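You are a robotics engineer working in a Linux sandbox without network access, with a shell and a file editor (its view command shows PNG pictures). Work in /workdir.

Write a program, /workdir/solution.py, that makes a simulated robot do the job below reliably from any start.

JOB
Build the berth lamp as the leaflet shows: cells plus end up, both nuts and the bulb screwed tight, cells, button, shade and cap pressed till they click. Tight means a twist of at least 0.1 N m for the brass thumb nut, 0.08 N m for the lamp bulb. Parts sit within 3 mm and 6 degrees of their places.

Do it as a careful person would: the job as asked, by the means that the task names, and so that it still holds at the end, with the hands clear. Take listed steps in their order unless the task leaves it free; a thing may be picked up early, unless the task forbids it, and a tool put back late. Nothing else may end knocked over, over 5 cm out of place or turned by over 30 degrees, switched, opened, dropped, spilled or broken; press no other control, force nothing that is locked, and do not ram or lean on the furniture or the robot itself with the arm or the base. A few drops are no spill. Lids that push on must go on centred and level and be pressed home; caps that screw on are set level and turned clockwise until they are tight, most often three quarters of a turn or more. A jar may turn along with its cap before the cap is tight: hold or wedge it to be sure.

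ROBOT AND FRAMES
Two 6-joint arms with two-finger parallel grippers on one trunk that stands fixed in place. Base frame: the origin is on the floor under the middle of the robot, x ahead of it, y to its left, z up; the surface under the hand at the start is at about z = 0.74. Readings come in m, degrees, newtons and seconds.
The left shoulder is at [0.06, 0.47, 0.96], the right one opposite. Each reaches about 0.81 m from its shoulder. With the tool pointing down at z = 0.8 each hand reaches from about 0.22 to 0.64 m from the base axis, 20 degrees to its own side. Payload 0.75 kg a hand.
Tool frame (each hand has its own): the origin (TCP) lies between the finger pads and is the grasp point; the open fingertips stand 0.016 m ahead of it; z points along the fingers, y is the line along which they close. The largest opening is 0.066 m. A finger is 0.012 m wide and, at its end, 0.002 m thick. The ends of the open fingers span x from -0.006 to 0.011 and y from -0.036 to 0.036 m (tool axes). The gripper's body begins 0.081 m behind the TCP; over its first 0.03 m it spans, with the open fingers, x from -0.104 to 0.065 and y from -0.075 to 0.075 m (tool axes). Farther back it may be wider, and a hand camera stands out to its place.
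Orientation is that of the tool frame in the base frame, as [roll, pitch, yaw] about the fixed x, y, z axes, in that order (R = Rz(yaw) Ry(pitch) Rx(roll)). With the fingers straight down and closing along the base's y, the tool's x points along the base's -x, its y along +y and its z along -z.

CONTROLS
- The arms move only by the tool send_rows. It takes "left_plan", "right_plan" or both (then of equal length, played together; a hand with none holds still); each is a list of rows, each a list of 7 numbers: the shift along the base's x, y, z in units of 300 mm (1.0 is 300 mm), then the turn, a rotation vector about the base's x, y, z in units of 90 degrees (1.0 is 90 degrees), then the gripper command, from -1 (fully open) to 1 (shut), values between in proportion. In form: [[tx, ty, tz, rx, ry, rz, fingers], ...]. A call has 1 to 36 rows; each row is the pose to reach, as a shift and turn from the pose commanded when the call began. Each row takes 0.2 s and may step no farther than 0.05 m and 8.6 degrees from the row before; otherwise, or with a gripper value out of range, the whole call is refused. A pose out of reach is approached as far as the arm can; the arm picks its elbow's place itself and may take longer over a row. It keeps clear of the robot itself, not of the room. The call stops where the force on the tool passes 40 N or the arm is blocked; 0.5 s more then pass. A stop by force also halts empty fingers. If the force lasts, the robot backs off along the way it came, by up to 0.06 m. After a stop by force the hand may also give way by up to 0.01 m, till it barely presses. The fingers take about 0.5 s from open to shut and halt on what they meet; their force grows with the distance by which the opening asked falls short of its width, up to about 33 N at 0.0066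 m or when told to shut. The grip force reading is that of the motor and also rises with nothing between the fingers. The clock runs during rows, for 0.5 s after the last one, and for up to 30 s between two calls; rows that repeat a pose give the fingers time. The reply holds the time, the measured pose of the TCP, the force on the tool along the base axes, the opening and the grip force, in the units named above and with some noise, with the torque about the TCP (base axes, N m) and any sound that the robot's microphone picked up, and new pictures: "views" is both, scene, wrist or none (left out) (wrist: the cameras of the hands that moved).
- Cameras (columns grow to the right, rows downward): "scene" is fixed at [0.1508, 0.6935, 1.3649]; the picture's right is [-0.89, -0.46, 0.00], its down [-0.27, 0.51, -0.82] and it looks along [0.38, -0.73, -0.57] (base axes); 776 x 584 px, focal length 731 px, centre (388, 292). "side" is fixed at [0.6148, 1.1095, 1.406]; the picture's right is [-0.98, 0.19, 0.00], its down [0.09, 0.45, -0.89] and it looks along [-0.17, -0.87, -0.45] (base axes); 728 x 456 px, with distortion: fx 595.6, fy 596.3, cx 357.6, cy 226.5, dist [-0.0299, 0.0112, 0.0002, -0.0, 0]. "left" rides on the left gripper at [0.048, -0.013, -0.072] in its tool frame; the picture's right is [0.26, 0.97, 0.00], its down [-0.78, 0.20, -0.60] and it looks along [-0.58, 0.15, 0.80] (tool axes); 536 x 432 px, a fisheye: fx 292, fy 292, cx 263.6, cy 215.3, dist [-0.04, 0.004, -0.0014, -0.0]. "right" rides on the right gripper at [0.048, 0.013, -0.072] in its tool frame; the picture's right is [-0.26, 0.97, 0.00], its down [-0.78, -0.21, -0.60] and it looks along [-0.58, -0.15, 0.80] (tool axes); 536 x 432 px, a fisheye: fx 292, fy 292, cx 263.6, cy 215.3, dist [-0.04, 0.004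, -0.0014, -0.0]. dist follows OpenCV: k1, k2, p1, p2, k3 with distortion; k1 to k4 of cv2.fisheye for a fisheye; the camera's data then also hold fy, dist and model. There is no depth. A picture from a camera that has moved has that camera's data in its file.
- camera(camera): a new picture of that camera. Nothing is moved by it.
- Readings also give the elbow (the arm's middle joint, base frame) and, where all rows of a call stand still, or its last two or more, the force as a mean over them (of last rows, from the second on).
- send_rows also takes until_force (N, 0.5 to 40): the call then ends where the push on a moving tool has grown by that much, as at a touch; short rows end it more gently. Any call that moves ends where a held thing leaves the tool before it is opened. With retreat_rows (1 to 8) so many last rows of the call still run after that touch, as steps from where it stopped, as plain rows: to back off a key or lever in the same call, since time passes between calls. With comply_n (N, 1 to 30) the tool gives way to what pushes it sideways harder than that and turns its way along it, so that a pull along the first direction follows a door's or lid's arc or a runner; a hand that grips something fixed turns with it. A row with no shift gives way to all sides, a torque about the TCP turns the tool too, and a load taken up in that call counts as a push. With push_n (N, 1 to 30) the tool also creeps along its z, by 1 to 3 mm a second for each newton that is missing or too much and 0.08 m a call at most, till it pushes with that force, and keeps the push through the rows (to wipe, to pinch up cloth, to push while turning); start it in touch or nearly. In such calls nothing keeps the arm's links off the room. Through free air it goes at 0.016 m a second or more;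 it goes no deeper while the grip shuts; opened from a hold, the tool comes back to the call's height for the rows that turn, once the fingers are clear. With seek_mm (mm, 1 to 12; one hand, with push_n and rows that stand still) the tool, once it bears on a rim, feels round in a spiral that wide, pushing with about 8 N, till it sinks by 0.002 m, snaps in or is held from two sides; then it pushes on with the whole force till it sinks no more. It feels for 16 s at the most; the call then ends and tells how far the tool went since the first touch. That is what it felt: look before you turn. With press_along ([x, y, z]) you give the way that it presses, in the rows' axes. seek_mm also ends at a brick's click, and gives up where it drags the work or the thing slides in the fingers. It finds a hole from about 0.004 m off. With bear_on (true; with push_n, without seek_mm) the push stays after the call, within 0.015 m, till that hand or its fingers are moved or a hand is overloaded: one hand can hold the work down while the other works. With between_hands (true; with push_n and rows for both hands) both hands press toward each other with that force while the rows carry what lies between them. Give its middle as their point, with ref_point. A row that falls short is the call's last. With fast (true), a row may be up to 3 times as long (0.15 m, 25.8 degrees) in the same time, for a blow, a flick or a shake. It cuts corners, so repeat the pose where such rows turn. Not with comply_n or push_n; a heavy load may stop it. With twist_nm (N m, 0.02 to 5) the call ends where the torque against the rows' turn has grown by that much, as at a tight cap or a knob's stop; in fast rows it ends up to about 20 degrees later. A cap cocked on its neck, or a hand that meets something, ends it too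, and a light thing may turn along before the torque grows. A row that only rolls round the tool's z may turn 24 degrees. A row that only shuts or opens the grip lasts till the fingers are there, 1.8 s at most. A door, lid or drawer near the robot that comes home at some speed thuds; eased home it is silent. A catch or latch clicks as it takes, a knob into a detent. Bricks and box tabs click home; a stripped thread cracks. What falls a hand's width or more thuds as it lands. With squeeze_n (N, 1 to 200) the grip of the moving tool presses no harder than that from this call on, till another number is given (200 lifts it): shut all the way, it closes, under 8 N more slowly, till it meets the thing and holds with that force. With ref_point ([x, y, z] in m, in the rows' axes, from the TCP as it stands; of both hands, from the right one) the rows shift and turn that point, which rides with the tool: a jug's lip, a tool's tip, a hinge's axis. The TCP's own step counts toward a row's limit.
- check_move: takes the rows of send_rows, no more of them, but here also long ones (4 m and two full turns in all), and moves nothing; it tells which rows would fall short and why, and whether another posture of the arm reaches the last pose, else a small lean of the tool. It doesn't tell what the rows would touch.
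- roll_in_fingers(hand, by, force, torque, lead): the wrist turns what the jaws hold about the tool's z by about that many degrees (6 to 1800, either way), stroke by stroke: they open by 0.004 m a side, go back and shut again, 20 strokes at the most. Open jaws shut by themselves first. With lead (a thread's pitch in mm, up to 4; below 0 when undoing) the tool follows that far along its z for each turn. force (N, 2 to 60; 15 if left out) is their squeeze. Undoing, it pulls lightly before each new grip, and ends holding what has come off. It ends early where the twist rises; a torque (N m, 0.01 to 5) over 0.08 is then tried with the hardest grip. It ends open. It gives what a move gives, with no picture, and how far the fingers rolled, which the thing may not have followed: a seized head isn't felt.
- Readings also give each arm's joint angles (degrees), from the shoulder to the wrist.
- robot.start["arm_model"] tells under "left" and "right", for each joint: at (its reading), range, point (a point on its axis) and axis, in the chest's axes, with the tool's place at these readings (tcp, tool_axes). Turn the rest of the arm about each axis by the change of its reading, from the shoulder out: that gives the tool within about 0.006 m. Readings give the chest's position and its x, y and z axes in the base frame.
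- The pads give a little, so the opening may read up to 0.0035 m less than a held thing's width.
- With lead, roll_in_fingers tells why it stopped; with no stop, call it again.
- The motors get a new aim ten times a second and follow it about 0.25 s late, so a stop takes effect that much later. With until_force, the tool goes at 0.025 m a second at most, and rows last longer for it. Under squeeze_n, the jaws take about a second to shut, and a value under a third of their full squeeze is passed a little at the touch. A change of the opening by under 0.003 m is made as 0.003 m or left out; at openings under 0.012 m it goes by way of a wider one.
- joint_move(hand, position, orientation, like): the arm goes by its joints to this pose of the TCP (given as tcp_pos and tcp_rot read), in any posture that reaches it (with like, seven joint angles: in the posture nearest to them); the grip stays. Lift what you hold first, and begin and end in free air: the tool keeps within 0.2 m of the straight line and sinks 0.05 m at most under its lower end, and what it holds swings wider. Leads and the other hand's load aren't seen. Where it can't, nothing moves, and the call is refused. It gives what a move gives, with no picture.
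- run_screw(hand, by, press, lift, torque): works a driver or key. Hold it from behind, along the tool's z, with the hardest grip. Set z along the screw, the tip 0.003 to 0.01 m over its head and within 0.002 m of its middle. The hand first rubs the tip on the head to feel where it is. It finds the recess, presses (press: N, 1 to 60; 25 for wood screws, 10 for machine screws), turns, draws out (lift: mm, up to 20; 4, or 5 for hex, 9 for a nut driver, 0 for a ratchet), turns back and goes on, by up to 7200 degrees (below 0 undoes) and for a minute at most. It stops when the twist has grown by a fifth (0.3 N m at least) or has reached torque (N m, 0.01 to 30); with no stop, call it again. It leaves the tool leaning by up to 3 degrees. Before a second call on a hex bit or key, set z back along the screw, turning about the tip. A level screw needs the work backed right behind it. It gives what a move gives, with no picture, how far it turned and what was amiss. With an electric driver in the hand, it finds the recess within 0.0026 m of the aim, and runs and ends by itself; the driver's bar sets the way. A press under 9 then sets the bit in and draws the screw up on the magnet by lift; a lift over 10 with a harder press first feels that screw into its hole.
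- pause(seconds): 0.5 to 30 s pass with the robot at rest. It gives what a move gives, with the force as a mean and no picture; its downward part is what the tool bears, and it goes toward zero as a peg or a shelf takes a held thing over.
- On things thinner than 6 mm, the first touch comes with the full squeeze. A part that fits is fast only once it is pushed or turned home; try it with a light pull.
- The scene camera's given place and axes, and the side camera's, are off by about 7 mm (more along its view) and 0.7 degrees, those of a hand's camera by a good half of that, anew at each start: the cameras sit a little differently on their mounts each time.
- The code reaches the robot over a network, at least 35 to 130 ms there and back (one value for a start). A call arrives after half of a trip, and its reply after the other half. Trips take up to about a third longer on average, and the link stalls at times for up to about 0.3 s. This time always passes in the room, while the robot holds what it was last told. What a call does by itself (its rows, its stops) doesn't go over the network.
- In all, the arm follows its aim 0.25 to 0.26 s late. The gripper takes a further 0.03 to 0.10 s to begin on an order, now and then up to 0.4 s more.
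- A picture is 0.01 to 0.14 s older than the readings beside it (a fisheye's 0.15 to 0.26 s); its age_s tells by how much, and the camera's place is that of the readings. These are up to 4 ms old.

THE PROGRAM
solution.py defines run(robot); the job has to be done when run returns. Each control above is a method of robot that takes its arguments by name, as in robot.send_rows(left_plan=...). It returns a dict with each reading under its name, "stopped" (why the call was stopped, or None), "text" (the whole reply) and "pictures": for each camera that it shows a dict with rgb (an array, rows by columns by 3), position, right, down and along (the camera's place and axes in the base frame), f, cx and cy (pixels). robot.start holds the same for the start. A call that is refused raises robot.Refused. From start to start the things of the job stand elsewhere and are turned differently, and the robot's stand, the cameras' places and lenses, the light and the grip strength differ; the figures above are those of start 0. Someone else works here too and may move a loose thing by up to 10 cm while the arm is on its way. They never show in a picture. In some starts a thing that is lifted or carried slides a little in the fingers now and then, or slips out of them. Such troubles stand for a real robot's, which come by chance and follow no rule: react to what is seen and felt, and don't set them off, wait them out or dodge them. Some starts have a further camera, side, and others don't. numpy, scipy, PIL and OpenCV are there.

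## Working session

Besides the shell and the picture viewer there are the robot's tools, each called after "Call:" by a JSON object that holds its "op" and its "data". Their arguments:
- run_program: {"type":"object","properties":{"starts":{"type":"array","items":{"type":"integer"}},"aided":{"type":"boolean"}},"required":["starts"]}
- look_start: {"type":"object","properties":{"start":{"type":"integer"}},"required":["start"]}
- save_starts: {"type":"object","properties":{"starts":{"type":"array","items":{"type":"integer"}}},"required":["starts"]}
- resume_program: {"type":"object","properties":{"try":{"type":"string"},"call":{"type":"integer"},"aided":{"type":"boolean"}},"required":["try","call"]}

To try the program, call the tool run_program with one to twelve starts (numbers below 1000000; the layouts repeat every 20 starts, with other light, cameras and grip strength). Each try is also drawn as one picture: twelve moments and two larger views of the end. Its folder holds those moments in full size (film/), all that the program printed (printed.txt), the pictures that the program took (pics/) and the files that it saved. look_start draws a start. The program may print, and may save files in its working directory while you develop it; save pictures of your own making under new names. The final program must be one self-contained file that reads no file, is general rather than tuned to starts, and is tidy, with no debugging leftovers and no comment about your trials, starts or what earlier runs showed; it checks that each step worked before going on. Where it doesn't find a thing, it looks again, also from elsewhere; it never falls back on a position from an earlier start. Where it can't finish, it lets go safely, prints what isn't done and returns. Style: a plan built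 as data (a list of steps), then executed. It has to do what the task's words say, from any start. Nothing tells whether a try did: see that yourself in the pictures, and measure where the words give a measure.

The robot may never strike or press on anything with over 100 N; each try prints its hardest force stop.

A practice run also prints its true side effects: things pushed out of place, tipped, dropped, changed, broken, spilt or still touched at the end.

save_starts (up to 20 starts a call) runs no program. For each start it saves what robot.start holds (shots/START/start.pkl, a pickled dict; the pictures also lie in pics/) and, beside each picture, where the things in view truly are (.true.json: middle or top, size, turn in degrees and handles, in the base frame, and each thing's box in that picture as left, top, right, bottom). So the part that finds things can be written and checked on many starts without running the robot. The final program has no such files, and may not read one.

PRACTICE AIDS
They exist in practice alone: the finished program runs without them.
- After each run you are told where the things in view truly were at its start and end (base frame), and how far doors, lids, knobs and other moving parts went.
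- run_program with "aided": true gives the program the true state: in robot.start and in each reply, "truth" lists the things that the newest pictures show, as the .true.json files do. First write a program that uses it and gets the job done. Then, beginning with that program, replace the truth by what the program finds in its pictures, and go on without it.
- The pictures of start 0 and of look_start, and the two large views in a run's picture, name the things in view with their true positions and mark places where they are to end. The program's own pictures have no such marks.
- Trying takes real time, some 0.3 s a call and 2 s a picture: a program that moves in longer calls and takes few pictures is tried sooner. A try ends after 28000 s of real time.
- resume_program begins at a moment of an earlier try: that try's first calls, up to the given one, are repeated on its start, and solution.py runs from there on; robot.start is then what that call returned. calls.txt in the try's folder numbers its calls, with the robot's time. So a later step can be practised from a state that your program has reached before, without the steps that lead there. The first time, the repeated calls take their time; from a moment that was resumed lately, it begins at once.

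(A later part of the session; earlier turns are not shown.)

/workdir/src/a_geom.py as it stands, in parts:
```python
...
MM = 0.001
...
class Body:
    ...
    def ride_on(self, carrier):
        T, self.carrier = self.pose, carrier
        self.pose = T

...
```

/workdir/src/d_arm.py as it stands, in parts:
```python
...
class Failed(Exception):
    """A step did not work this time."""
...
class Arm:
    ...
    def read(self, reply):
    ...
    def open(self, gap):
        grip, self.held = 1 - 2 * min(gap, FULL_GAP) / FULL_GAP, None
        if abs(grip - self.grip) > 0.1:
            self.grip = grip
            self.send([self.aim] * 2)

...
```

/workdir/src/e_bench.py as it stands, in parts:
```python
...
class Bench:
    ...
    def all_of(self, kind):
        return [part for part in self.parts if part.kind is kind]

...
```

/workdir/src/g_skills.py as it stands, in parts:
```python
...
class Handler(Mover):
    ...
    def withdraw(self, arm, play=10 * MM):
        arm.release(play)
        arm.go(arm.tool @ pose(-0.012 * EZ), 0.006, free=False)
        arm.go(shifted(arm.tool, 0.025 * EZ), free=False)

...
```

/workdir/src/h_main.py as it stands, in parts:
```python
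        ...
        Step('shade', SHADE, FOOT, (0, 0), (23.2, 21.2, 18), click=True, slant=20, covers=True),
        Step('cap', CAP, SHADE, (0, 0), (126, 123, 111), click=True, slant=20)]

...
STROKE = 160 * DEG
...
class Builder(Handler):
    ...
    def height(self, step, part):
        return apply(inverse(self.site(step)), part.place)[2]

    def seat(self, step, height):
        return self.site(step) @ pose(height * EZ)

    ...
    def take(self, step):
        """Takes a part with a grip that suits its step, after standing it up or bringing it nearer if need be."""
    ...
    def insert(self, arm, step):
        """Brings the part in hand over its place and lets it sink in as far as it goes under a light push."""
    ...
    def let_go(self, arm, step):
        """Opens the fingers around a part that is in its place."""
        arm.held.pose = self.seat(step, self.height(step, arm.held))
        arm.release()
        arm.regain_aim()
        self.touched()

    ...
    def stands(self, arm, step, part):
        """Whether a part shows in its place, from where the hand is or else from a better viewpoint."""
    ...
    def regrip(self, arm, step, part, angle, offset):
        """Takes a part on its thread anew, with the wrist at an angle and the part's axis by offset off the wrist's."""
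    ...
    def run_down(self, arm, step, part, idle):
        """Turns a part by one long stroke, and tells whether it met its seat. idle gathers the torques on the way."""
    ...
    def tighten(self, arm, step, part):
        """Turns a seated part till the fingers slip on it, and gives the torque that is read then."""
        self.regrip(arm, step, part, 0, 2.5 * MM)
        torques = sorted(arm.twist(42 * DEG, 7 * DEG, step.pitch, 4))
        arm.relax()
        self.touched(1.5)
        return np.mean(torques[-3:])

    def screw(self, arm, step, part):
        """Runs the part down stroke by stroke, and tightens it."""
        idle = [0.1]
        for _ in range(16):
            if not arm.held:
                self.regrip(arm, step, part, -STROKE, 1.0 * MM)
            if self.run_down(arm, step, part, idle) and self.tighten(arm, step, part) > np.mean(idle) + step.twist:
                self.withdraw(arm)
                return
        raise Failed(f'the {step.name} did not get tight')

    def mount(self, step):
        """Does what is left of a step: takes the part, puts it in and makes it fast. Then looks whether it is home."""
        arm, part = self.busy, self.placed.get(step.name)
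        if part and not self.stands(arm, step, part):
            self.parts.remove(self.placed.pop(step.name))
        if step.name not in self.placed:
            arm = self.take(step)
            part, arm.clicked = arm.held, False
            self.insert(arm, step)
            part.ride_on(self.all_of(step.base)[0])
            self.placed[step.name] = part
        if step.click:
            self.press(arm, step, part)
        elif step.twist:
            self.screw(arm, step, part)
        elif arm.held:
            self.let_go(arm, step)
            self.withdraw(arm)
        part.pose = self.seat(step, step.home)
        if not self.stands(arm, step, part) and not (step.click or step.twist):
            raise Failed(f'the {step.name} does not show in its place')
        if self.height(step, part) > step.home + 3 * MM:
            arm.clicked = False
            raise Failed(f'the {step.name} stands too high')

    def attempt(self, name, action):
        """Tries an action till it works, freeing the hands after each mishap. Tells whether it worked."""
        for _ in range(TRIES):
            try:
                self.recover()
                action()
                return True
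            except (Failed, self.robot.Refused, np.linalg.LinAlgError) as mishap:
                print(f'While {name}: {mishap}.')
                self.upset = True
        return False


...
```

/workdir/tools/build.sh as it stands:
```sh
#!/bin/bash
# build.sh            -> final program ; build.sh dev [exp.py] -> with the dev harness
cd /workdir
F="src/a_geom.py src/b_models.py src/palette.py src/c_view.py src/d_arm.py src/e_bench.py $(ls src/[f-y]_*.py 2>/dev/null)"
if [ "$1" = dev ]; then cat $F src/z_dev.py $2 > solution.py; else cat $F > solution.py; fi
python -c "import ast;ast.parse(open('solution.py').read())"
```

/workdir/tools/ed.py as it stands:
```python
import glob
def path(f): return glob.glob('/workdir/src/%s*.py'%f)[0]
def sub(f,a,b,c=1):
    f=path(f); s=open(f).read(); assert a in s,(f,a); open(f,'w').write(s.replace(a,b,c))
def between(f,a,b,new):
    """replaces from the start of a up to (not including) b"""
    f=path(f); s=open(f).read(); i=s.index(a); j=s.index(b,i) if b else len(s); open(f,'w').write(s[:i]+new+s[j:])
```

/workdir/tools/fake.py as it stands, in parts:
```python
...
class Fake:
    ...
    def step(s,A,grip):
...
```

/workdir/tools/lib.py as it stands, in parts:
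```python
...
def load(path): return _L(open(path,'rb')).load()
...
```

```bash
cd /workdir && sed -n 1,200p runs/023_start2/detail.txt | cut -c1-200 | grep -v "look \|   load" | head -90
```

```text
[1148 1810s] inspect lamp shade True [ 612.6  -121.31  814.91] tilt 0 moved [0.3  1.33 0.14]
[1148 1810s] plan lamp shade [ 612.6  -121.31  814.91] tilt 0 right cost 0.8 lean 20
[1151 1816s]    confirm True [-0.27 -0.07  0.43 -0.02 -0.07  0.  ]
[1153 1820s]    aim True tries 0 [-0.82  0.1   0.   -0.24  0.34 -0.12]
[1155 1822s] shut on lamp shade right tcp [ 610.96 -121.09  887.18] F [-10.7  -6.3  -0.5] gap 41.0 {}
[1157 1825s] CHECKPOINT taken shade
[1161 1837s]    watched [ -0.29   0.17 124.77] tilt 0.2 [(-1, 1, 188, 0, 12)]
[1164 1844s]    watched [ 0.16 -1.29 25.27] tilt 0.5 [(0, -1, 88, 0, 12)]
[1165 1845s]    aim True tries 1 [ 0.05 -0.08  0.    0.17  0.52  0.68]
[1167 1845s]    watched [ 0.32  1.06 26.67] tilt 0.6 [(0, 0, 90, 1, 12)]
[1167 1845s]    aim True tries 0 [-0.31  0.03  0.    0.23  0.53  0.71]
[1169 1848s]       comb [ 0.09 -0.21 -0.53]
[1170 1850s]       comb [-0.22 -1.24 -2.45]
[1172 1854s]    sunk shade [-1.18  2.38 19.07]
[1174 1854s]    watched [ 0.22  0.59 18.92] tilt 0.5 [(0, 1, 82, 0, 11)]
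[1175 1856s] push 7 right tcp [327.99  20.15 893.08] F [ 0.6  1.1 12.8] gap 41.0 {}
[1176 1858s] push 11 right tcp [328.13  20.17 892.92] F [ 4.8  6.2 18.9] gap 41.0 {}
[1177 1860s] push 15 right tcp [328.47  19.35 891.83] F [ 2.4  3.1 21.2] gap 41.0 {'heard': 'snap'}
[1182 1865s]    measured shade True 18.1 share 0.91 [(0, 0, 81, 0, 11)] [(299, 25, -4, 0)]
[1182 1865s] shade 18.1 (0, 0, 81, 0, 11)
[1182 1865s] CHECKPOINT done shade
[1186 1876s] inspect shade cap True [ 448.62 -115.94  762.42] tilt 0 moved [ 0.05 -0.27 -0.14]
[1186 1876s] plan shade cap [ 448.62 -115.94  762.42] tilt 0 right cost 0.2 lean 5
[1189 1882s]    confirm True [-0.07  0.42  0.14 -0.05  0.05  0.  ]
[1193 1888s]    aim True tries 2 [-0.34  0.71  0.    0.27 -0.06 -0.15]
[1195 1891s] shut on shade cap right tcp [ 450.34 -114.69  772.08] F [ 0.   0.3 -0.2] gap 48.8 {}
[1197 1894s] CHECKPOINT taken cap
[1199 1900s]    watched [ -1.43   0.83 161.48] tilt 0.2 [(-1, 1, 174, 0, 118)]
[1201 1902s]    watched [  0.65  -0.09 146.68] tilt 0.1 [(0, 0, 158, 0, 118)]
[1202 1904s]    aim True tries 1 [-0.04  0.45  0.   -0.01  0.21 -0.18]
[1203 1904s]    watched [  0.13   0.5  145.85] tilt 0.2 [(0, 0, 157, 0, 118)]
[1203 1904s]    aim True tries 0 [ 0.05  0.28  0.   -0.    0.18 -0.17]
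[1205 1906s]       comb [ 0.43  0.45 -0.36]
[1206 1909s]       comb [-0.32 -0.48 -3.64]
[1209 1914s]    sunk cap [  0.62   0.68 116.29]
[1210 1914s]    watched [  0.17   0.69 134.46] tilt 0.2 [(0, 1, 146, 0, 118)]
[1211 1916s] push 7 right tcp [328.5   22.39 894.38] F [-1.2 -3.1 13. ] gap 48.8 {}
[1212 1918s] push 11 right tcp [327.93  21.96 893.72] F [-3.1 -5.2 16. ] gap 48.8 {'heard': 'snap'}
[1217 1923s]    measured cap True 116.0 share 0.85 [(0, 0, 145, 0, 118)] [(299, 25, -4, 0)]
[1217 1923s] FAILED the cap stands too high
[1220 1927s]    measured cap True 115.7 share 0.84 [(0, 0, 145, 0, 118)] [(299, 25, -4, 0)]
[1221 1927s]    measured cap True 115.5 share 0.83 [(0, 0, 145, 0, 118)] [(299, 25, -4, 0)]
[1226 1935s]    aim True tries 2 [ 0.5   0.31  0.   -0.15 -0.07  0.01]
[1228 1938s] push 10 right tcp [328.72  22.67 910.6 ] F [-0.2  1.  11.9] gap 0.0 {}
[1229 1940s] push 15 right tcp [328.79  22.7  910.59] F [-1.6 -2.4 15.8] gap 0.0 {}
[1230 1942s] push 20 right tcp [328.86  22.68 910.5 ] F [ 5.4  9.9 25.8] gap 0.0 {}
[1231 1944s] push 25 right tcp [328.91  22.71 910.49] F [ 2.   4.2 28.6] gap 0.0 {}
[1232 1945s] push 30 right tcp [328.77  22.66 911.29] F [-3.9 -8.7 -2.6] gap 0.0 {'stopped': 'stopped in row 6 (right hand): the force on the tool passed its limit at 40 N (the readings are from after
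[1233 1947s] push 35 right tcp [329.04  22.41 910.5 ] F [-2.2 -2.8 36.8] gap 0.0 {'stops so far': '1, the hardest at 40 N'}
[1235 1950s] FAILED the cap did not click
[1240 1955s]    measured cap True 115.4 share 0.82 [(0, 0, 145, 0, 118)] [(299, 25, -4, 0)]
[1241 1955s]    measured cap True 115.4 share 0.83 [(0, 0, 145, 0, 118)] [(299, 25, -4, 0)]
[1245 1961s]    aim True tries 1 [-0.05 -0.3   0.   -0.17  0.11 -0.02]
[1247 1964s] push 10 right tcp [329.05  23.17 910.85] F [ 4.6  7.8 14. ] gap 0.0 {'stops so far': '1, the hardest at 40 N'}
[1248 1966s] push 15 right tcp [329.02  23.08 910.82] F [-1.6 -2.3 13.3] gap 0.0 {'stops so far': '1, the hardest at 40 N'}
[1249 1967s] push 20 right tcp [329.09  23.04 910.74] F [ 4.9 10.5 25.4] gap 0.0 {'stops so far': '1, the hardest at 40 N'}
[1250 1969s] push 25 right tcp [329.14  23.09 910.72] F [ 2.  4. 28.] gap 0.0 {'stops so far': '1, the hardest at 40 N'}
[1251 1971s] push 30 right tcp [329.16  23.1  910.65] F [ 5.4 11.2 36.8] gap 0.0 {'stops so far': '1, the hardest at 40 N'}
[1252 1972s] push 35 right tcp [330.07  22.01 910.99] F [-5.  -8.7 -2.5] gap 0.0 {'stopped': 'stopped in row 2 (right hand): the force on the tool passed its limit at 40 N (the readings are from after
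[1254 1974s] FAILED the cap did not click
[1259 1980s]    measured cap True 115.6 share 0.83 [(0, 0, 145, 0, 118)] [(299, 25, -4, 0)]
[1260 1980s]    measured cap True 115.5 share 0.84 [(0, 0, 145, 0, 118)] [(299, 25, -4, 0)]
[1263 1984s]    aim True tries 0 [-0.55 -0.32  0.   -0.34  0.21 -0.09]
[1265 1988s] push 10 right tcp [328.2   22.42 910.74] F [-2.7 -3.9  6.2] gap 0.0 {'stops so far': '2, the hardest at 40 N'}
[1266 1989s] push 15 right tcp [328.2   22.3  910.72] F [-3.  -6.1 13. ] gap 0.0 {'stops so far': '2, the hardest at 40 N'}
[1267 1991s] push 20 right tcp [328.18  22.15 910.75] F [ 0.9  2.4 19.2] gap 0.0 {'stops so far': '2, the hardest at 40 N'}
[1268 1993s] push 25 right tcp [328.2   22.23 910.62] F [-4.  -6.9 21.2] gap 0.0 {'stops so far': '2, the hardest at 40 N'}
[1269 1994s] push 30 right tcp [328.3   22.22 910.53] F [ 5.2 10.1 35.2] gap 0.0 {'stops so far': '2, the hardest at 40 N'}
[1270 1996s] push 35 right tcp [327.57  22.9  910.82] F [2.9 6.7 3.1] gap 0.0 {'stopped': 'stopped in row 3 (right hand): the force on the tool passed its limit at 40 N (the readings are from after th
[1272 1998s] FAILED the cap did not click
[1277 2003s]    measured cap True 115.8 share 0.84 [(0, 0, 145, 0, 118)] [(299, 25, -4, 0)]
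[1278 2003s]    measured cap True 114.8 share 0.84 [(0, 0, 145, 0, 118)] [(299, 25, -4, 0)]
[1282 2010s]    aim True tries 1 [-0.19  0.45  0.   -0.37  0.24  0.17]
[1284 2013s] push 10 right tcp [328.83  23.69 910.98] F [-3.1 -5.9  7.7] gap 0.0 {'stops so far': '3, the hardest at 40 N'}
[1285 2014s] push 15 right tcp [328.83  23.59 910.95] F [-4.2 -7.3 11.9] gap 0.0 {'stops so far': '3, the hardest at 40 N'}
[1286 2016s] push 20 right tcp [328.82  23.58 910.9 ] F [-3.6 -7.  17.5] gap 0.0 {'stops so far': '3, the hardest at 40 N'}
[1287 2018s] push 25 right tcp [328.87  23.68 910.86] F [ 2.7  6.7 29.1] gap 0.0 {'stops so far': '3, the hardest at 40 N'}
[1288 2020s] push 30 right tcp [328.86  23.63 910.75] F [-0.5 -0.3 29. ] gap 0.0 {'stops so far': '3, the hardest at 40 N'}
[1289 2021s] push 35 right tcp [329.67  22.89 911.11] F [ -4.9 -10.5  -3. ] gap 0.0 {'stopped': 'stopped in row 3 (right hand): the force on the tool passed its limit at 40 N (the readings are from af
[1291 2023s] FAILED the cap did not click
[1296 2029s]    measured cap True 115.4 share 0.84 [(0, 0, 145, 0, 118)] [(299, 25, -4, 0)]
[1297 2029s]    measured cap True 115.4 share 0.84 [(0, 0, 145, 0, 118)] [(299, 25, -4, 0)]
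[1301 2035s]    aim True tries 1 [ 0.16 -0.09  0.   -0.41  0.08 -0.04]
[1303 2038s] push 10 right tcp [328.62  23.51 910.63] F [ 1.8  3.3 11.5] gap 0.0 {'stops so far': '4, the hardest at 40 N'}
[1304 2040s] push 15 right tcp [328.7   23.53 910.62] F [ 2.9  5.5 19.6] gap 0.0 {'stops so far': '4, the hardest at 40 N'}
[1305 2042s] push 20 right tcp [328.59  23.32 910.56] F [-3.6 -7.4 17.3] gap 0.0 {'stops so far': '4, the hardest at 40 N'}
[1306 2043s] push 25 right tcp [328.63  23.32 910.56] F [ 1.9  5.7 27.6] gap 0.0 {'stops so far': '4, the hardest at 40 N'}
[1307 2045s] push 30 right tcp [328.49  23.36 910.46] F [-5.2 -7.3 26.5] gap 0.0 {'stops so far': '4, the hardest at 40 N'}
[1308 2046s] push 35 right tcp [329.12  23.65 910.76] F [4.4 8.  5.5] gap 0.0 {'stopped': 'stopped in row 4 (right hand): the force on the tool passed its limit at 40 N (the readings are from after th
[1310 2049s] FAILED the cap did not click
```

View /workdir/runs/023_start2/film.png

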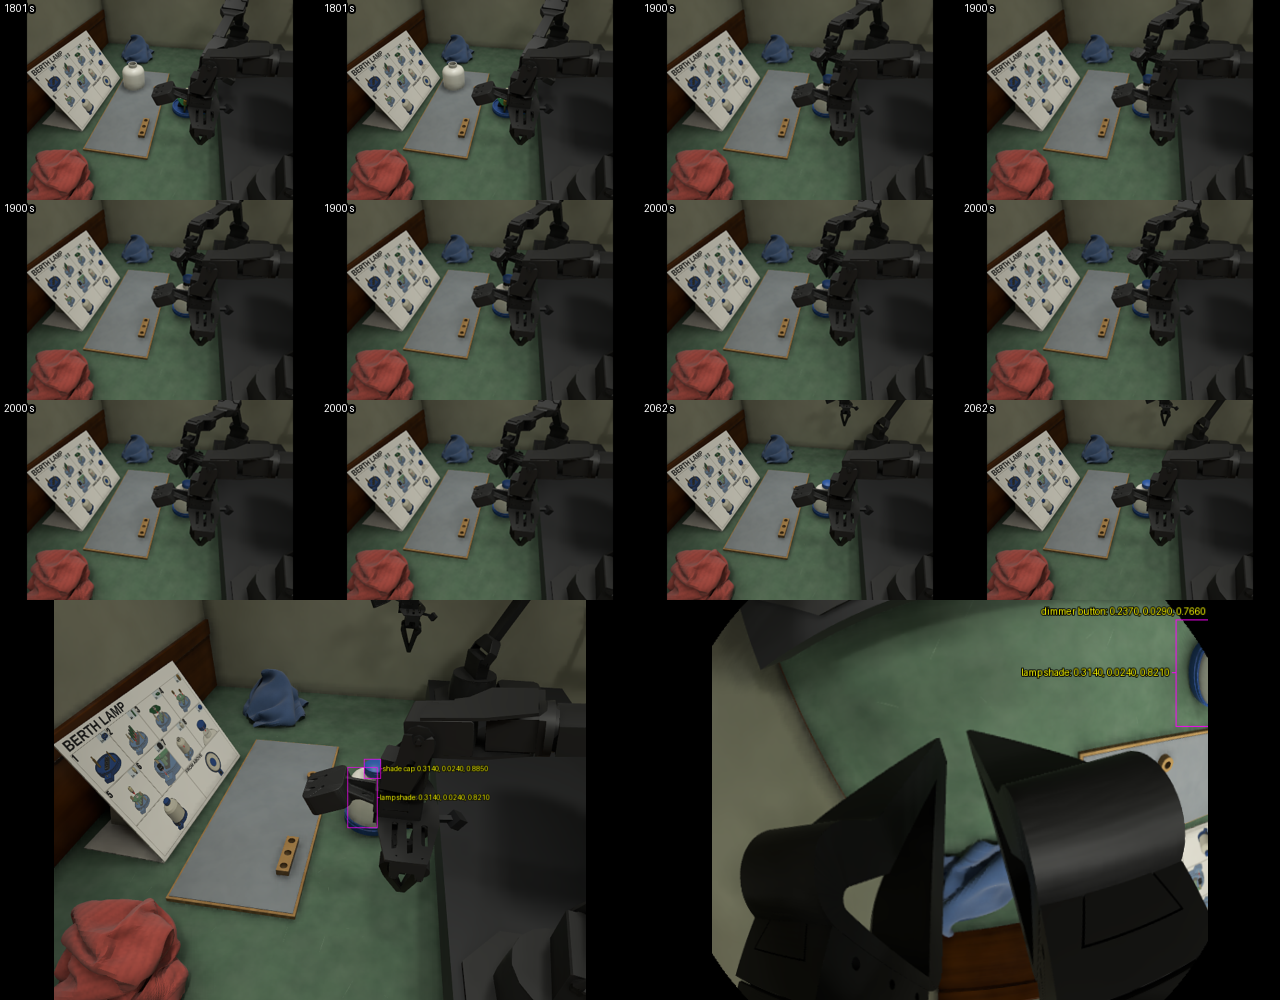

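```bash
cd /workdir && python - <<'E'
exec(open('/workdir/tools/ed.py').read())
sub('h',"(126, 123, 111)","(126, 123, 116)")
between('h',"    def screw(self","    def attempt(",'''    def screw(self, arm, step, part):
        """Runs the part down stroke by stroke, and tightens it on its seat."""
        idle = [0.1]
        for _ in range(16):
            if not arm.held:
                self.regrip(arm, step, part, -STROKE, 1.0 * MM)
            tight = self.run_down(arm, step, part, idle) and self.tighten(arm, step, part) > np.mean(idle) + step.twist
            if tight and self.height(step, part) < step.home + 3 * MM:
                self.withdraw(arm)
                return
        raise Failed(f'the {step.name} did not get tight on its seat')

    def lay(self, arm, step, part):
        if arm.held:
            self.let_go(arm, step)
            self.withdraw(arm)
        if not self.stands(arm, step, part) or self.height(step, part) > step.home + 3 * MM:
            raise Failed(f'the {step.name} does not lie in its place')

    def mount(self, step):
        """Does what is left of a step: takes the part, puts it in and makes it fast."""
        arm, part = self.busy, self.placed.get(step.name)
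        if part and not self.stands(arm, step, part):
            self.parts.remove(self.placed.pop(step.name))
        if step.name not in self.placed:
            arm = self.take(step)
            part, arm.clicked = arm.held, False
            self.insert(arm, step)
            part.ride_on(self.all_of(step.base)[0])
            self.placed[step.name] = part
        fasten = self.press if step.click else self.screw if step.twist else self.lay
        fasten(arm, step, part)
        part.pose = self.seat(step, step.home)

''')
E
export OPENBLAS_NUM_THREADS=1; tools/build.sh dev && timeout 500 python tools/fake.py 9 | tail -30
```

```text
[74 134s] foot [330.09   9.56 740.  ] [(533, 30, 0, 0)]
[107 183s] far cell 8.0
[139 225s] middle cell 8.0
[192 307s] near cell 8.0
[221 343s] contact plate 58.8
[325 489s]    twist 0.21
[328 493s] left nut 61.6
[424 628s]    twist 0.22
[427 632s] right nut 61.6
[520 777s]    twist 0.23
[523 781s] bulb 4.8
[575 872s] button 17.5
[639 971s] shade 18.0
[677 1030s] cap 116.0
The lamp is built.
fake time 1036, pictures 117, real 71
```

Call:
{"op": "run_program", "data": {"starts": [8,9,10,11,12,13], "aided": true}}

```text
start 8: the program ran to its end; ended at 118 s after 61 calls; force stops 0; side effects: lamp cell2 is still touched; picture: runs/024_start8/film.png
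truly, at the start (base frame, m): contact plate middle [0.593, 0.14, 0.76], turned -78.0 degrees; green cell middle [0.492, 0.303, 0.747], turned -96.0 degrees; green cell middle [0.405, 0.114, 0.753], turned 143.0 degrees; green cell middle [0.383, 0.008, 0.747], turned -137.0 degrees; brass thumb nut middle [0.411, 0.282, 0.752], turned 156.0 degrees; brass thumb nut middle [0.563, 0.244, 0.761], turned -97.0 degrees; lamp bulb middle [0.4, -0.14, 0.752], turned -161.0 degrees; dimmer button middle [0.504, -0.354, 0.748], turned 77.0 degrees; lamp shade middle [0.604, -0.192, 0.815], turned 8.0 degrees; shade cap middle [0.433, -0.194, 0.762], turned 87.0 degrees; lamp foot middle [0.533, -0.02, 0.789], turned -90.0 degrees; lamp parts board middle [0.553, -0.02, 0.753], turned -90.0 degrees
truly, at the end (base frame, m): contact plate middle [0.593, 0.14, 0.76], turned -78.0 degrees; green cell middle [0.492, 0.303, 0.747], turned -96.0 degrees; green cell middle [0.405, 0.114, 0.753], turned 143.0 degrees; green cell middle [0.353, 0.121, 0.907], turned 101.0 degrees; brass thumb nut middle [0.411, 0.282, 0.752], turned 156.0 degrees; brass thumb nut middle [0.563, 0.244, 0.761], turned -97.0 degrees; lamp bulb middle [0.4, -0.14, 0.752], turned -161.0 degrees; dimmer button middle [0.504, -0.354, 0.748], turned 77.0 degrees; lamp shade middle [0.604, -0.192, 0.815], turned 8.0 degrees; shade cap middle [0.433, -0.194, 0.762], turned 87.0 degrees; lamp foot middle [0.533, -0.02, 0.789], turned -90.0 degrees; lamp parts board middle [0.553, -0.02, 0.753], turned -90.0 degrees; red tape gun middle [0.457, 0.719, 0.769], turned 10.0 degrees
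[39] While bringing the foot within reach: the right arm was stopped on its way.
[41] While bringing the foot within reach: the right arm was stopped on its way.
[43] While bringing the foot within reach: the right arm was stopped on its way.
[45] While bringing the foot within reach: the right arm was stopped on its way.
[47] While bringing the foot within reach: the right arm was stopped on its way.
[49] While bringing the foot within reach: the right arm was stopped on its way.
[51] While taking the hands away: the right arm was stopped on its way.
[53] While taking the hands away: the right arm was stopped on its way.
[55] While taking the hands away: the right arm was stopped on its way.
[57] While taking the hands away: the right arm was stopped on its way.
[59] While taking the hands away: the right arm was stopped on its way.
[61] While taking the hands away: the right arm was stopped on its way.
Not done: bringing the foot within reach, fitting the far cell, fitting the middle cell, fitting the near cell, fitting the contact plate, fitting the left nut, fitting the right nut, fitting the bulb, fitting the button, fitting the shade, fitting the cap.

start 9: the program ran to its end; ended at 1612 s after 1008 calls; force stops 0; side effects: none; picture: runs/024_start9/film.png
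truly, at the start (base frame, m): contact plate middle [0.593, 0.19, 0.76], turned -78.0 degrees; green cell middle [0.494, 0.28, 0.759], turned -89.0 degrees; green cell middle [0.473, 0.19, 0.78], turned -90.0 degrees; green cell middle [0.448, 0.126, 0.759], turned 79.0 degrees; brass thumb nut middle [0.504, 0.237, 0.761], turned -88.0 degrees; brass thumb nut middle [0.623, 0.317, 0.761], turned -103.0 degrees; lamp bulb middle [0.466, -0.313, 0.752], turned 100.0 degrees; dimmer button middle [0.379, -0.136, 0.748], turned 141.0 degrees; lamp shade middle [0.598, -0.12, 0.815], turned -90.0 degrees; shade cap middle [0.387, -0.221, 0.75], turned 175.0 degrees; lamp foot middle [0.533, 0.03, 0.789], turned -90.0 degrees; lamp parts board middle [0.553, 0.03, 0.753], turned -90.0 degrees
truly, at the end (base frame, m): contact plate middle [0.324, 0.022, 0.808], turned -93.0 degrees; green cell middle [0.298, 0.025, 0.773], turned 113.0 degrees; green cell middle [0.35, 0.021, 0.773], turned -63.0 degrees; green cell middle [0.324, 0.023, 0.773], turned 46.0 degrees; brass thumb nut middle [0.326, 0.063, 0.814], turned -31.0 degrees; brass thumb nut middle [0.321, -0.017, 0.814], turned -177.0 degrees; lamp bulb middle [0.324, 0.022, 0.831], turned -99.0 degrees; dimmer button middle [0.247, 0.028, 0.766], turned -117.0 degrees; lamp shade middle [0.324, 0.023, 0.821], turned -123.0 degrees; shade cap middle [0.324, 0.023, 0.885], turned 97.0 degrees
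[73 142s] foot [338.76  19.16 739.99] [(314, 17, 0, 0)]
[109 197s] far cell 8.0 (26, 0, 33, 0, -60)
[167 292s] middle cell 8.0 (0, 0, 33, 1, 49)
[237 404s] near cell 8.0 (0, 0, 33, 0, 49)
[270 449s] contact plate 58.8 (0, 0, 68, 0, -90)
[405 658s]    twist 0.06
[508 809s]    twist 0.24
[511 813s] left nut 61.6 (1, 40, 74, 0, -27)
[756 1192s]    twist 0.23
[759 1196s] right nut 61.6 (0, -40, 74, 0, -176)
[884 1398s]    twist 0.29
[887 1403s] bulb 4.8 (0, 0, 91, 0, -99)
[927 1468s] button 17.5 (-77, 0, 26, 0, -117)
[975 1546s] shade 18.0 (0, 0, 81, 0, -123)
[1007 1606s] cap 116.0 (0, 0, 145, 0, 97)
The lamp is built.

start 10: the program ran to its end; ended at 454 s after 226 calls; force stops 0; side effects: none; picture: runs/024_start10/film.png
truly, at the start (base frame, m): contact plate middle [0.593, 0.09, 0.76], turned -78.0 degrees; green cell middle [0.519, 0.184, 0.759], turned -38.0 degrees; green cell middle [0.473, 0.09, 0.78], turned -90.0 degrees; green cell middle [0.451, 0.052, 0.759], turned 7.0 degrees; brass thumb nut middle [0.481, 0.167, 0.761], turned -107.0 degrees; brass thumb nut middle [0.677, 0.177, 0.761], turned -62.0 degrees; lamp bulb middle [0.488, -0.257, 0.765], turned -109.0 degrees; dimmer button middle [0.399, -0.304, 0.748], turned -26.0 degrees; lamp shade middle [0.609, -0.25, 0.815], turned -113.0 degrees; shade cap middle [0.4, -0.166, 0.75], turned 118.0 degrees; lamp foot middle [0.533, -0.07, 0.789], turned -90.0 degrees; lamp parts board middle [0.553, -0.07, 0.753], turned -90.0 degrees
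truly, at the end (base frame, m): contact plate middle [0.593, 0.09, 0.76], turned -78.0 degrees; green cell middle [0.526, 0.179, 0.759], turned -38.0 degrees; green cell middle [0.473, 0.09, 0.78], turned -96.0 degrees; green cell middle [0.347, 0.016, 0.773], turned 17.0 degrees; brass thumb nut middle [0.481, 0.167, 0.761], turned -107.0 degrees; brass thumb nut middle [0.678, 0.177, 0.761], turned -57.0 degrees; lamp bulb middle [0.488, -0.257, 0.765], turned -109.0 degrees; dimmer button middle [0.399, -0.304, 0.748], turned -26.0 degrees; lamp shade middle [0.609, -0.25, 0.815], turned -113.0 degrees; shade cap middle [0.4, -0.166, 0.75], turned 118.0 degrees; red tape gun middle [0.457, 0.669, 0.769], turned 10.0 degrees
[37] While bringing the foot within reach: the fingers missed the cell.
[100 210s] foot [328.23  16.32 739.99] [(306, 15, 0, 0)]
[138 276s] far cell 8.0 (26, 1, 33, 1, 17)
[153] While fitting the middle cell: the fingers missed the cell.
[166] While fitting the middle cell: the fingers missed the cell.
[180] While fitting the middle cell: the fingers missed the cell.
[194] While fitting the middle cell: the fingers missed the cell.
[208] While fitting the middle cell: the fingers missed the cell.
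[222] While fitting the middle cell: the fingers missed the cell.
Not done: fitting the middle cell, fitting the near cell, fitting the contact plate, fitting the left nut, fitting the right nut, fitting the bulb, fitting the button, fitting the shade, fitting the cap.

start 11: the program ran to its end; ended at 1789 s after 1054 calls; force stops 0; side effects: none; picture: runs/024_start11/film.png
truly, at the start (base frame, m): contact plate middle [0.593, 0.19, 0.76], turned -78.0 degrees; green cell middle [0.47, 0.323, 0.759], turned -83.0 degrees; green cell middle [0.473, 0.19, 0.78], turned -90.0 degrees; green cell middle [0.367, 0.135, 0.747], turned 137.0 degrees; brass thumb nut middle [0.41, 0.285, 0.749], turned -85.0 degrees; brass thumb nut middle [0.695, 0.302, 0.752], turned 8.0 degrees; lamp bulb middle [0.547, -0.234, 0.765], turned -111.0 degrees; dimmer button middle [0.406, -0.255, 0.75], turned 108.0 degrees; lamp shade middle [0.566, -0.119, 0.815], turned 89.0 degrees; shade cap middle [0.443, -0.311, 0.75], turned 17.0 degrees; lamp foot middle [0.533, 0.03, 0.789], turned -90.0 degrees; lamp parts board middle [0.553, 0.03, 0.753], turned -90.0 degrees; lamp leaflet middle [0.805, 0.008, 0.873], turned -87.0 degrees
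truly, at the end (base frame, m): contact plate middle [0.318, 0.028, 0.808], turned -93.0 degrees; green cell middle [0.292, 0.03, 0.773], turned -114.0 degrees; green cell middle [0.344, 0.027, 0.773], turned -64.0 degrees; green cell middle [0.318, 0.028, 0.773], turned -93.0 degrees; brass thumb nut middle [0.32, 0.068, 0.814], turned 173.0 degrees; brass thumb nut middle [0.316, -0.012, 0.814], turned -79.0 degrees; lamp bulb middle [0.318, 0.028, 0.831], turned -70.0 degrees; dimmer button middle [0.241, 0.033, 0.766], turned -64.0 degrees; lamp shade middle [0.318, 0.028, 0.821], turned 56.0 degrees; shade cap middle [0.318, 0.028, 0.885], turned -31.0 degrees
[53 111s] foot [337.72  15.78 740.  ] [(313, 20, 0, 0)]
[94 172s] far cell 8.0 (26, 0, 33, 2, -61)
[162 285s] middle cell 8.0 (0, 0, 33, 0, -89)
[231 395s] near cell 8.0 (0, 0, 33, 0, -90)
[267 445s] contact plate 58.8 (1, -1, 68, 0, -90)
[499 812s]    twist 0.23
[502 816s] left nut 61.6 (1, 40, 74, 0, 177)
[513] While fitting the right nut: the thumb nut is no longer where it was.
[522] While fitting the right nut: the thumb nut is no longer where it was.
[557] While fitting the right nut: the thumb nut is no longer where it was.
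[778 1300s]    twist 0.27
[781 1305s] right nut 61.6 (0, -40, 74, 0, -80)
[906 1518s]    twist 0.28
[909 1523s] bulb 4.8 (0, -1, 91, 0, -70)
[966 1633s] button 17.5 (-77, 1, 26, 0, -64)
[1021 1721s] shade 18.0 (0, 0, 81, 0, 56)
[1053 1783s] cap 116.0 (0, 0, 145, 0, -31)
The lamp is built.

start 12: the program ran to its end; ended at 2452 s after 1231 calls; force stops 0; side effects: none; picture: runs/024_start12/film.png
truly, at the start (base frame, m): contact plate middle [0.593, 0.19, 0.76], turned -78.0 degrees; green cell middle [0.444, 0.283, 0.759], turned -32.0 degrees; green cell middle [0.473, 0.19, 0.78], turned -90.0 degrees; green cell middle [0.482, 0.114, 0.759], turned 15.0 degrees; brass thumb nut middle [0.457, 0.362, 0.749], turned -170.0 degrees; brass thumb nut middle [0.614, 0.32, 0.761], turned 175.0 degrees; lamp bulb middle [0.571, -0.238, 0.764], turned -52.0 degrees; dimmer button middle [0.512, -0.122, 0.76], turned 162.0 degrees; lamp shade middle [0.598, -0.12, 0.815], turned -90.0 degrees; shade cap middle [0.399, -0.088, 0.75], turned -88.0 degrees; lamp foot middle [0.533, 0.03, 0.789], turned -90.0 degrees; lamp parts board middle [0.553, 0.03, 0.753], turned -90.0 degrees
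truly, at the end (base frame, m): contact plate middle [0.323, 0.017, 0.808], turned -100.0 degrees; green cell middle [0.297, 0.022, 0.773], turned 71.0 degrees; green cell middle [0.348, 0.013, 0.773], turned 108.0 degrees; green cell middle [0.323, 0.017, 0.773], turned 88.0 degrees; brass thumb nut middle [0.33, 0.057, 0.814], turned 153.0 degrees; brass thumb nut middle [0.316, -0.022, 0.814], turned 164.0 degrees; lamp bulb middle [0.323, 0.017, 0.831], turned 85.0 degrees; dimmer button middle [0.512, -0.122, 0.76], turned 162.0 degrees; lamp shade middle [0.598, -0.12, 0.815], turned -90.0 degrees; shade cap middle [0.399, -0.088, 0.75], turned -88.0 degrees
truly, parts that move: brown carton right bottom flap turns from 90 (shut) to 0 (open) degrees: -0 at the start, -0 to -0 on the way, -0 at the end
[77 152s] foot [332.29  19.43 739.99] [(312, 18, 0, 0)]
[83] While fitting the far cell: the cell is no longer where it was.
[123 232s] far cell 8.0 (26, 0, 33, 1, 118)
[193 346s] middle cell 8.0 (0, 1, 33, 2, 98)
[260 459s] near cell 8.0 (0, 0, 33, 1, 98)
[294 508s] contact plate 58.8 (1, -1, 68, 0, -90)
[511 853s]    twist 0.21
[514 857s] left nut 61.6 (-1, 40, 74, 0, 159)
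[768 1260s]    twist 0.19
[771 1264s] right nut 61.6 (0, -39, 74, 0, 167)
[913 1509s]    twist 0.23
[916 1513s] bulb 4.8 (0, 0, 91, 0, 85)
[968] While fitting the button: no button was found.
[1024] While fitting the button: no button was found.
[1076] While fitting the button: no button was found.
[1124] While fitting the button: no button was found.
[1172] While fitting the button: no button was found.
[1228] While fitting the button: no button was found.
Not done: fitting the button, fitting the shade, fitting the cap.

start 13: the program ran to its end; ended at 1741 s after 1020 calls; force stops 0; side effects: none; picture: runs/024_start13/film.png
truly, at the start (base frame, m): contact plate middle [0.593, 0.19, 0.76], turned -78.0 degrees; green cell middle [0.492, 0.358, 0.747], turned 0.0 degrees; green cell middle [0.436, 0.141, 0.759], turned 145.0 degrees; green cell middle [0.409, 0.104, 0.753], turned -117.0 degrees; brass thumb nut middle [0.394, 0.334, 0.749], turned -43.0 degrees; brass thumb nut middle [0.641, 0.295, 0.761], turned -120.0 degrees; lamp bulb middle [0.387, -0.118, 0.753], turned -47.0 degrees; dimmer button middle [0.455, -0.221, 0.76], turned -75.0 degrees; lamp shade middle [0.626, -0.19, 0.815], turned 174.0 degrees; shade cap middle [0.473, -0.311, 0.75], turned -116.0 degrees; lamp foot middle [0.533, 0.03, 0.789], turned -90.0 degrees; lamp parts board middle [0.553, 0.03, 0.753], turned -90.0 degrees
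truly, at the end (base frame, m): contact plate middle [0.334, 0.011, 0.808], turned -93.0 degrees; green cell middle [0.308, 0.013, 0.774], turned -63.0 degrees; green cell middle [0.334, 0.012, 0.773], turned -65.0 degrees; green cell middle [0.36, 0.01, 0.773], turned -97.0 degrees; brass thumb nut middle [0.336, 0.052, 0.814], turned 105.0 degrees; brass thumb nut middle [0.332, -0.028, 0.814], turned -13.0 degrees; lamp bulb middle [0.334, 0.011, 0.831], turned -95.0 degrees; dimmer button middle [0.257, 0.016, 0.766], turned 42.0 degrees; lamp shade middle [0.334, 0.012, 0.821], turned 142.0 degrees; shade cap middle [0.334, 0.012, 0.885], turned -179.0 degrees
[74 154s] foot [338.67   6.84 740.01] [(320, 13, -1, 0)]
[128 236s] far cell 8.0 (26, 1, 33, 0, -94)
[192 349s] middle cell 8.0 (26, 1, 33, 0, -94)
[274 495s] near cell 8.0 (26, 0, 33, 0, -94)
[307 542s] contact plate 58.8 (1, -1, 68, 0, -91)
[535 902s]    twist 0.22
[538 907s] left nut 61.6 (0, 41, 74, 0, 106)
[752 1259s]    twist 0.21
[755 1263s] right nut 61.6 (-1, -40, 74, 0, -11)
[901 1512s]    twist 0.24
[904 1516s] bulb 4.8 (0, 0, 91, 0, -95)
[939 1576s] button 17.5 (-77, 1, 26, 0, 42)
[986 1674s] shade 18.0 (0, 0, 81, 0, 142)
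[1019 1734s] cap 116.0 (0, 0, 145, 0, -179)
The lamp is built.
```

```bash
cd /workdir && cut -c1-220 runs/024_start8/detail.txt | sed -n '8,40p'; python - <<'E'
import pickle,numpy as np
L=pickle.load(open('/workdir/runs/024_start8/log.pkl','rb'))
for r in L[35:42]:
    print(r['n'],r['call'],r['stopped'],r['right_joint angles'],r['right_tcp_pos'],r['right_tcp_rot'],len(r['args'].get('right_plan',[])))
    print('    ',r['text'][:400].replace('\n',' | '))
E
```

```text
[24 61s] survey [393.62 -78.   752.01] missing ['lamp shade', 'cell', 'thumb nut']
[26 67s]    look right share 0.75 board 142/233 lamp 462/571 corr [ 1.72 -2.27 -0.34 -0.02 -0.2   0.06] foot [557.68 -27.11 751.9 ] 0.8
[26 67s] inspect lamp foot True [558.54 -27.69 788.28] tilt 2 moved [-0.22 -0.01  0.01]
[26 67s] lamp place [325.   5. 740.]
[28 71s]    look right share 0.75 board 256/333 lamp 197/268 corr [-0.07  0.41  0.75  0.08 -0.07  0.  ] foot [557.55 -27.27 751.87] 0.9
[28 71s] inspect cell True [394.31   1.1  746.72] tilt 90 moved [-3.85  2.06  0.07]
[28 71s] stage cell
[28 71s] plan cell [394.31   1.1  746.72] tilt 90 right cost 10.7 lean 0
[31 82s]    look right share 0.78 board 88/107 lamp 21/33 corr [ 0.38 -0.38 -0.47 -0.06 -0.01 -0.04] foot [557.57 -27.25 751.87] 0.9
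[31 82s]    confirm True [-0.51 -0.71 -0.06 -0.07 -0.07  0.02]
[34 86s]    aim True tries 1 [ 0.72  0.53  0.   -0.03 -0.08  0.04]
[36 89s] shut on cell right tcp [380.51  16.52 758.64] F [3.8 6.2 0.2] gap 12.6 {}
[38 91s]    look right share 0.69 board 91/126 lamp 16/29 corr [-0.23  0.05 -0.19 -0.01 -0.02 -0.01] foot [557.58 -27.28 751.87] 0.9
[38 91s]    load 0.5 share 0.71 [133.] moved [ 0.05  0.21  0.   -0.02 -0.    0.35]
[38 91s]    load 2 share 0.70 [132.] moved [-0.24 -0.06  1.12 -0.05 -1.28  0.05]
[38 91s] set down cell
[39 95s] FAILED the right arm was stopped on its way
[39 95s] set down cell
[41 97s] FAILED the right arm was stopped on its way
[41 97s] set down cell
[43 99s] FAILED the right arm was stopped on its way
[43 99s] set down cell
[45 101s] FAILED the right arm was stopped on its way
[45 101s] set down cell
[47 104s] FAILED the right arm was stopped on its way
[47 104s] set down cell
[49 106s] FAILED the right arm was stopped on its way
[49 106s] set down cell
[51 108s] FAILED the right arm was stopped on its way
[51 108s] set down cell
[53 110s] FAILED the right arm was stopped on its way
[53 110s] set down cell
[55 112s] FAILED the right arm was stopped on its way
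36 send_rows None [58.5, 62.8, 0.0, 43.6, 0.0, 72.0, -72.6] [0.3675, 0.0308, 0.7601] [-178.5, 0.5, -49.0] 1
     time_s: 88.7 | left_tcp_pos: [0.2573, 0.4298, 0.9916] | left_tcp_rot: [-179.1, 1.0, -177.7] | left_contact_force: [-1.4, 0.1, 0.0] | left_mean force: [-0.35, 0.35, 0.0] | left_torque: [-0.02, -0.03, 0.03] | left_finger_gap: 0.066 | left_grip_force: 0.2 | left_joint angles: [10.8, -29.7, 0.0, 131.0, 0.7, 77.6, 12.9] | left_elbow: [-0.035, 0.488, 1.25] | right_tcp_pos: [0.3675, 0.0308, 0.7601] | right_tcp_rot: [-178.5, 0
37 send_rows None [58.5, 60.6, 0.0, 42.7, -0.2, 75.0, -72.6] [0.3682, 0.0312, 0.7869] [-178.3, 0.4, -48.9] 9
     time_s: 91.1 | left_tcp_pos: [0.2573, 0.4298, 0.9916] | left_tcp_rot: [-179.1, 1.0, -177.7] | left_contact_force: [-0.7, -0.1, -0.1] | left_torque: [-0.03, -0.01, -0.03] | left_finger_gap: 0.066 | left_grip_force: 0.1 | left_joint angles: [10.8, -29.7, 0.0, 131.0, 0.7, 77.6, 12.9] | left_elbow: [-0.035, 0.488, 1.25] | right_tcp_pos: [0.3682, 0.0312, 0.7869] | right_tcp_rot: [-178.3, 0.4, -48.9] | right_contact_force: [Traceback (most recent call last):
  File "<stdin>", line 4, in <module>
KeyError: 'right_joint angles'
```

```bash
cd /workdir && cut -c1-200 runs/024_start10/detail.txt | grep -v "comb\|tq" | awk -F'[][ ]' '($2>=24 && $2<=42) || ($2>=139 && $2<=167)'
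```

```text
[24 50s]    look right share 0.82 board 146/245 lamp 458/488 corr [ 0.34 -0.73 -0.42 -0.08  0.04  0.09] foot [554.93 -71.33 752.1 ] -0.7
[24 50s] inspect lamp foot True [554.65 -71.11 788.5 ] tilt 1 moved [-0.23  0.14  0.02]
[24 50s] lamp place [325.  17. 740.]
[27 62s]    look left share 0.77 board 297/390 lamp 120/152 corr [-1.13  0.95 -0.33  0.01  0.52  0.08] foot [554.97 -71.45 752.11] -0.7
[27 62s] inspect cell True [459.04  52.41 758.68] tilt 90 moved [-1.17 12.56 -0.02]
[27 62s] stage cell
[27 62s] plan cell [459.04  52.41 758.68] tilt 90 left cost 10.6 lean 15
[30 71s]    look left share 0.71 board 241/340 lamp 29/39 corr [ 0.37 -0.35  0.34 -0.   -0.02  0.08] foot [554.88 -71.46 752.11] -0.7
[30 71s]    confirm True [ 0.23  0.11 -0.16 -0.36 -0.04 -0.3 ]
[35 79s]    aim True tries 3 [-0.38 -0.51  0.    0.45 -0.06 -0.16]
[37 81s] FAILED the fingers missed the cell
[141 280s]    look left share 0.81 board 301/397 lamp 215/238 corr [ 0.26 -0.42 -0.02 -0.03  0.02 -0.04] foot [328.6   15.71 740.02] -0.0
[141 280s] inspect cell False [483.97  83.58 777.22] tilt 0 moved [0. 0. 0.]
[143 283s]    look left share 0.88 board 602/683 lamp 31/33 corr [-0.15 -0.01 -0.13  0.03  0.02  0.01] foot [328.62  15.71 740.02] -0.0
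[143 283s] survey [483.95  83.65 752.12] missing ['cell']
[145 287s]    look left share 0.70 board 207/293 lamp 21/33 corr [ 0.48 -0.24 -0.19 -0.    0.05  0.02] foot [328.69  15.74 740.  ] -0.0
[145 287s] inspect cell True [527.87 182.2  758.57] tilt 90 moved [-0.12 -0.62 -0.1 ]
[145 287s] stage cell
[145 287s] plan cell [527.87 182.2  758.57] tilt 90 left cost 4.2 lean 40
[148 298s]    look left share 0.51 board 59/116 lamp 0/0 corr [-0.05  0.71 -0.11 -0.05 -0.02 -0.02] foot [328.69  15.74 740.  ] -0.0
[148 298s]    confirm True [-0.32  0.72  0.04 -0.35  0.28 -0.09]
[151 302s]    aim True tries 1 [ 0.25  0.14  0.    0.22  0.23 -0.64]
[153 304s] FAILED the fingers missed the cell
[159 316s]    look left share 0.72 board 214/296 lamp 24/34 corr [ 0.29 -0.36 -0.32  0.03  0.04 -0.  ] foot [328.79  15.77 740.  ] -0.0
[159 316s] inspect cell True [531.94 178.83 758.58] tilt 90 moved [ 4.42 -4.12 -0.23]
[159 316s] stage cell
[159 316s] plan cell [531.94 178.83 758.58] tilt 90 left cost 4.3 lean 40
[162 326s]    look left share 0.56 board 74/133 lamp 0/0 corr [-0.1   0.5  -0.01 -0.06  0.   -0.02] foot [328.79  15.77 740.  ] -0.0
[162 326s]    confirm True [-0.25  0.47 -0.01 -0.53  0.43 -0.13]
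[164 329s]    aim True tries 0 [0.14 0.93 0.   0.63 0.35 0.19]
[166 331s] FAILED the fingers missed the cell
```

```bash
cd /workdir && python - <<'E'
import pickle,numpy as np
L=pickle.load(open('/workdir/runs/024_start8/log.pkl','rb'))
for r in L[38:41]:
    if 'right_tcp_pos' not in r: continue
    print(r['n'],r['call'],r['stopped'],r['right_joint angles'],r['right_tcp_pos'],r['right_tcp_rot'],len(r['args'].get('right_plan',[])))
    print('    ',[l for l in r['text'].split('\n') if not l.startswith(('left_','right_','chest'))])
L=pickle.load(open('/workdir/runs/024_start10/log.pkl','rb'))
for r in L:
    if r['n'] in (36,37,152,153,165,166,179,180,194,208) and 'left_tcp_pos' in r: print(r['n'],r['left_finger_gap'],r['left_grip_force'],r['left_tcp_pos'],r['left_tcp_rot'],r['left_contact_force'])
E
ls runs/024_start10/pics | head -60 | tr '\n' ' '; cat tools/fits.py | head -30; cat tools/mont.py
```

```text
39 send_rows None [72.3, 70.6, 0.0, 29.5, -49.3, 77.8, 19.9] [0.3886, 0.0735, 0.8184] [-132.9, 12.9, -111.8] 36
     ['time_s: 94.9', 'right hand out of reach, approached as far as the arm can: row 14 (row 14: joint 2 at its end (1 is at the shoulder); short by 0.006 m and 4.0 degrees)', "right joints allow a turn about the tool's z of: [150.0, -190.0]"]
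40 joint_move None [72.3, 70.6, 0.0, 28.6, -49.1, 78.0, 19.5] [0.3888, 0.0753, 0.8222] [-133.1, 13.2, -111.8] 0
     ['time_s: 95.7']
41 send_rows None [73.9, 70.7, 0.0, 29.3, -54.7, 77.7, 30.9] [0.3849, 0.082, 0.8319] [-129.7, 21.8, -115.2] 27
     ['time_s: 96.9', 'right hand out of reach, approached as far as the arm can: row 3 (row 3: joint 2 at its end (1 is at the shoulder); short by 0.006 m and 4.0 degrees)', "right joints allow a turn about the tool's z of: [140.0, -200.0]"]
36 0.0603 0.1 [0.4497, 0.0441, 0.7843] [-176.9, 15.2, -175.1] [-4.3, 5.2, 7.3]
37 0.0 25.6 [0.4483, 0.0428, 0.7823] [-177.0, 15.1, -175.3] [-4.4, 6.0, 3.8]
152 0.0242 0.1 [0.5107, 0.174, 0.777] [-179.9, 36.7, -131.3] [-2.5, 3.1, 3.5]
153 0.0 24.7 [0.5114, 0.1742, 0.7792] [-179.7, 36.9, -131.1] [-2.7, 2.2, 4.6]
165 0.0242 0.1 [0.5175, 0.1691, 0.7798] [-179.6, 36.8, -130.3] [-5.4, 4.5, 10.1]
166 0.0 25.3 [0.5176, 0.1691, 0.7798] [-179.5, 36.8, -130.2] [1.0, -2.5, 8.7]
179 0.0242 0.0 [0.5172, 0.1682, 0.7788] [-179.2, 36.2, -130.4] [-7.4, 6.5, 9.1]
180 0.0 24.9 [0.5175, 0.1681, 0.7792] [-179.0, 36.3, -130.2] [-3.0, 2.9, 7.0]
194 0.0 25.8 [0.5164, 0.1713, 0.7794] [-179.1, 36.5, -129.9] [3.4, -3.3, 7.2]
208 0.0 23.9 [0.5188, 0.1687, 0.7794] [-179.2, 36.2, -130.1] [-0.4, 0.9, 8.1]
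000_left.json 000_left.png 000_right.json 000_right.png 000_scene.json 000_scene.png 000_side.json 000_side.png 001_scene.json 001_scene.png 009_left.json 009_left.png 011_left.json 011_left.png 013_right.json 013_right.png 016_right.json 016_right.png 018_left.json 018_left.png 023_right.json 023_right.png 026_right.json 026_right.png 028_right.json 028_right.png 031_right.json 031_right.png 036_left.json 036_left.png 040_left.json 040_left.png 058_right.json 058_right.png 064_left.json 064_left.png 066_left.json 066_left.png 070_left.json 070_left.png 079_left.json 079_left.png 083_left.json 083_left.png 095_right.json 095_right.png 098_right.json 098_right.png 125_right.json 125_right.png 130_left.json 130_left.png 132_left.json 132_left.png 134_left.json 134_left.png 138_left.json 138_left.png 145_left.json 145_left.png # fits.py run cols zoom n1 n2 ... [box=x,y,w,h] : overlays of the last fit made after these calls
exec(open('/workdir/tools/lib.py').read())
run=sys.argv[1]; F=load(run+'/fits.pkl'); P=pics_of(run); ims=[];lab=[]
z=float(sys.argv[3]); box=[a for a in sys.argv[4:] if a.startswith('box=')]
for n in [a for a in sys.argv[4:] if not a.startswith('box=')]:
    raw=n.endswith('r'); n=int(n.rstrip('r'))
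    fs=[f for f in F if f['n']==n]; v=View(picture(P[n]),fs[-1]['grey'] if fs else None)
    if raw or not fs: im=cv2.resize(np.clip(v.rgb[:,:,::-1]*1.25,0,255).astype(np.uint8),None,fx=z,fy=z,interpolation=cv2.INTER_CUBIC); f={'share':0}
    else:
        f=fs[-1]; v.pose=f['pose']; v.riders=[Body(*b) for b in f['riders']]
        im=overlay(v,[Body(*b) for b in f['bodies']],[Body(*b) for b in f['others']],z)
    if box: x,y,w,h=[int(int(a)*z) for a in box[0][4:].split(',')]; im=im[y:y+h,x:x+w]
    ims.append(im); lab.append('%d share %.2f'%(n,f['share']))
mont(ims,int(sys.argv[2]),1.0,'out/m.png',lab)
import sys, numpy as np, cv2
def mont(files, cols, scale=1.0, out='out/m.png', labels=None):
    ims=[]
    for i,f in enumerate(files):
        im=cv2.imread(f) if isinstance(f,str) else f
        if im is None: continue
        im=cv2.resize(im,None,fx=scale,fy=scale,interpolation=cv2.INTER_AREA if scale<1 else cv2.INTER_CUBIC)
        t=labels[i] if labels else (f[-40:] if isinstance(f,str) else str(i))
        cv2.putText(im,t,(3,14),0,0.45,(0,255,255),1)
        ims.append(im)
    h=max(i.shape[0] for i in ims); w=max(i.shape[1] for i in ims)
    rows=(len(ims)+cols-1)//cols
    M=np.zeros((rows*h,cols*w,3),np.uint8)
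    for k,i in enumerate(ims):
        M[k//cols*h:k//cols*h+i.shape[0],k%cols*w:k%cols*w+i.shape[1]]=i
    cv2.imwrite(out,M)
if __name__=='__main__':
    mont(sys.argv[4:],int(sys.argv[2]),float(sys.argv[3]),sys.argv[1])
```

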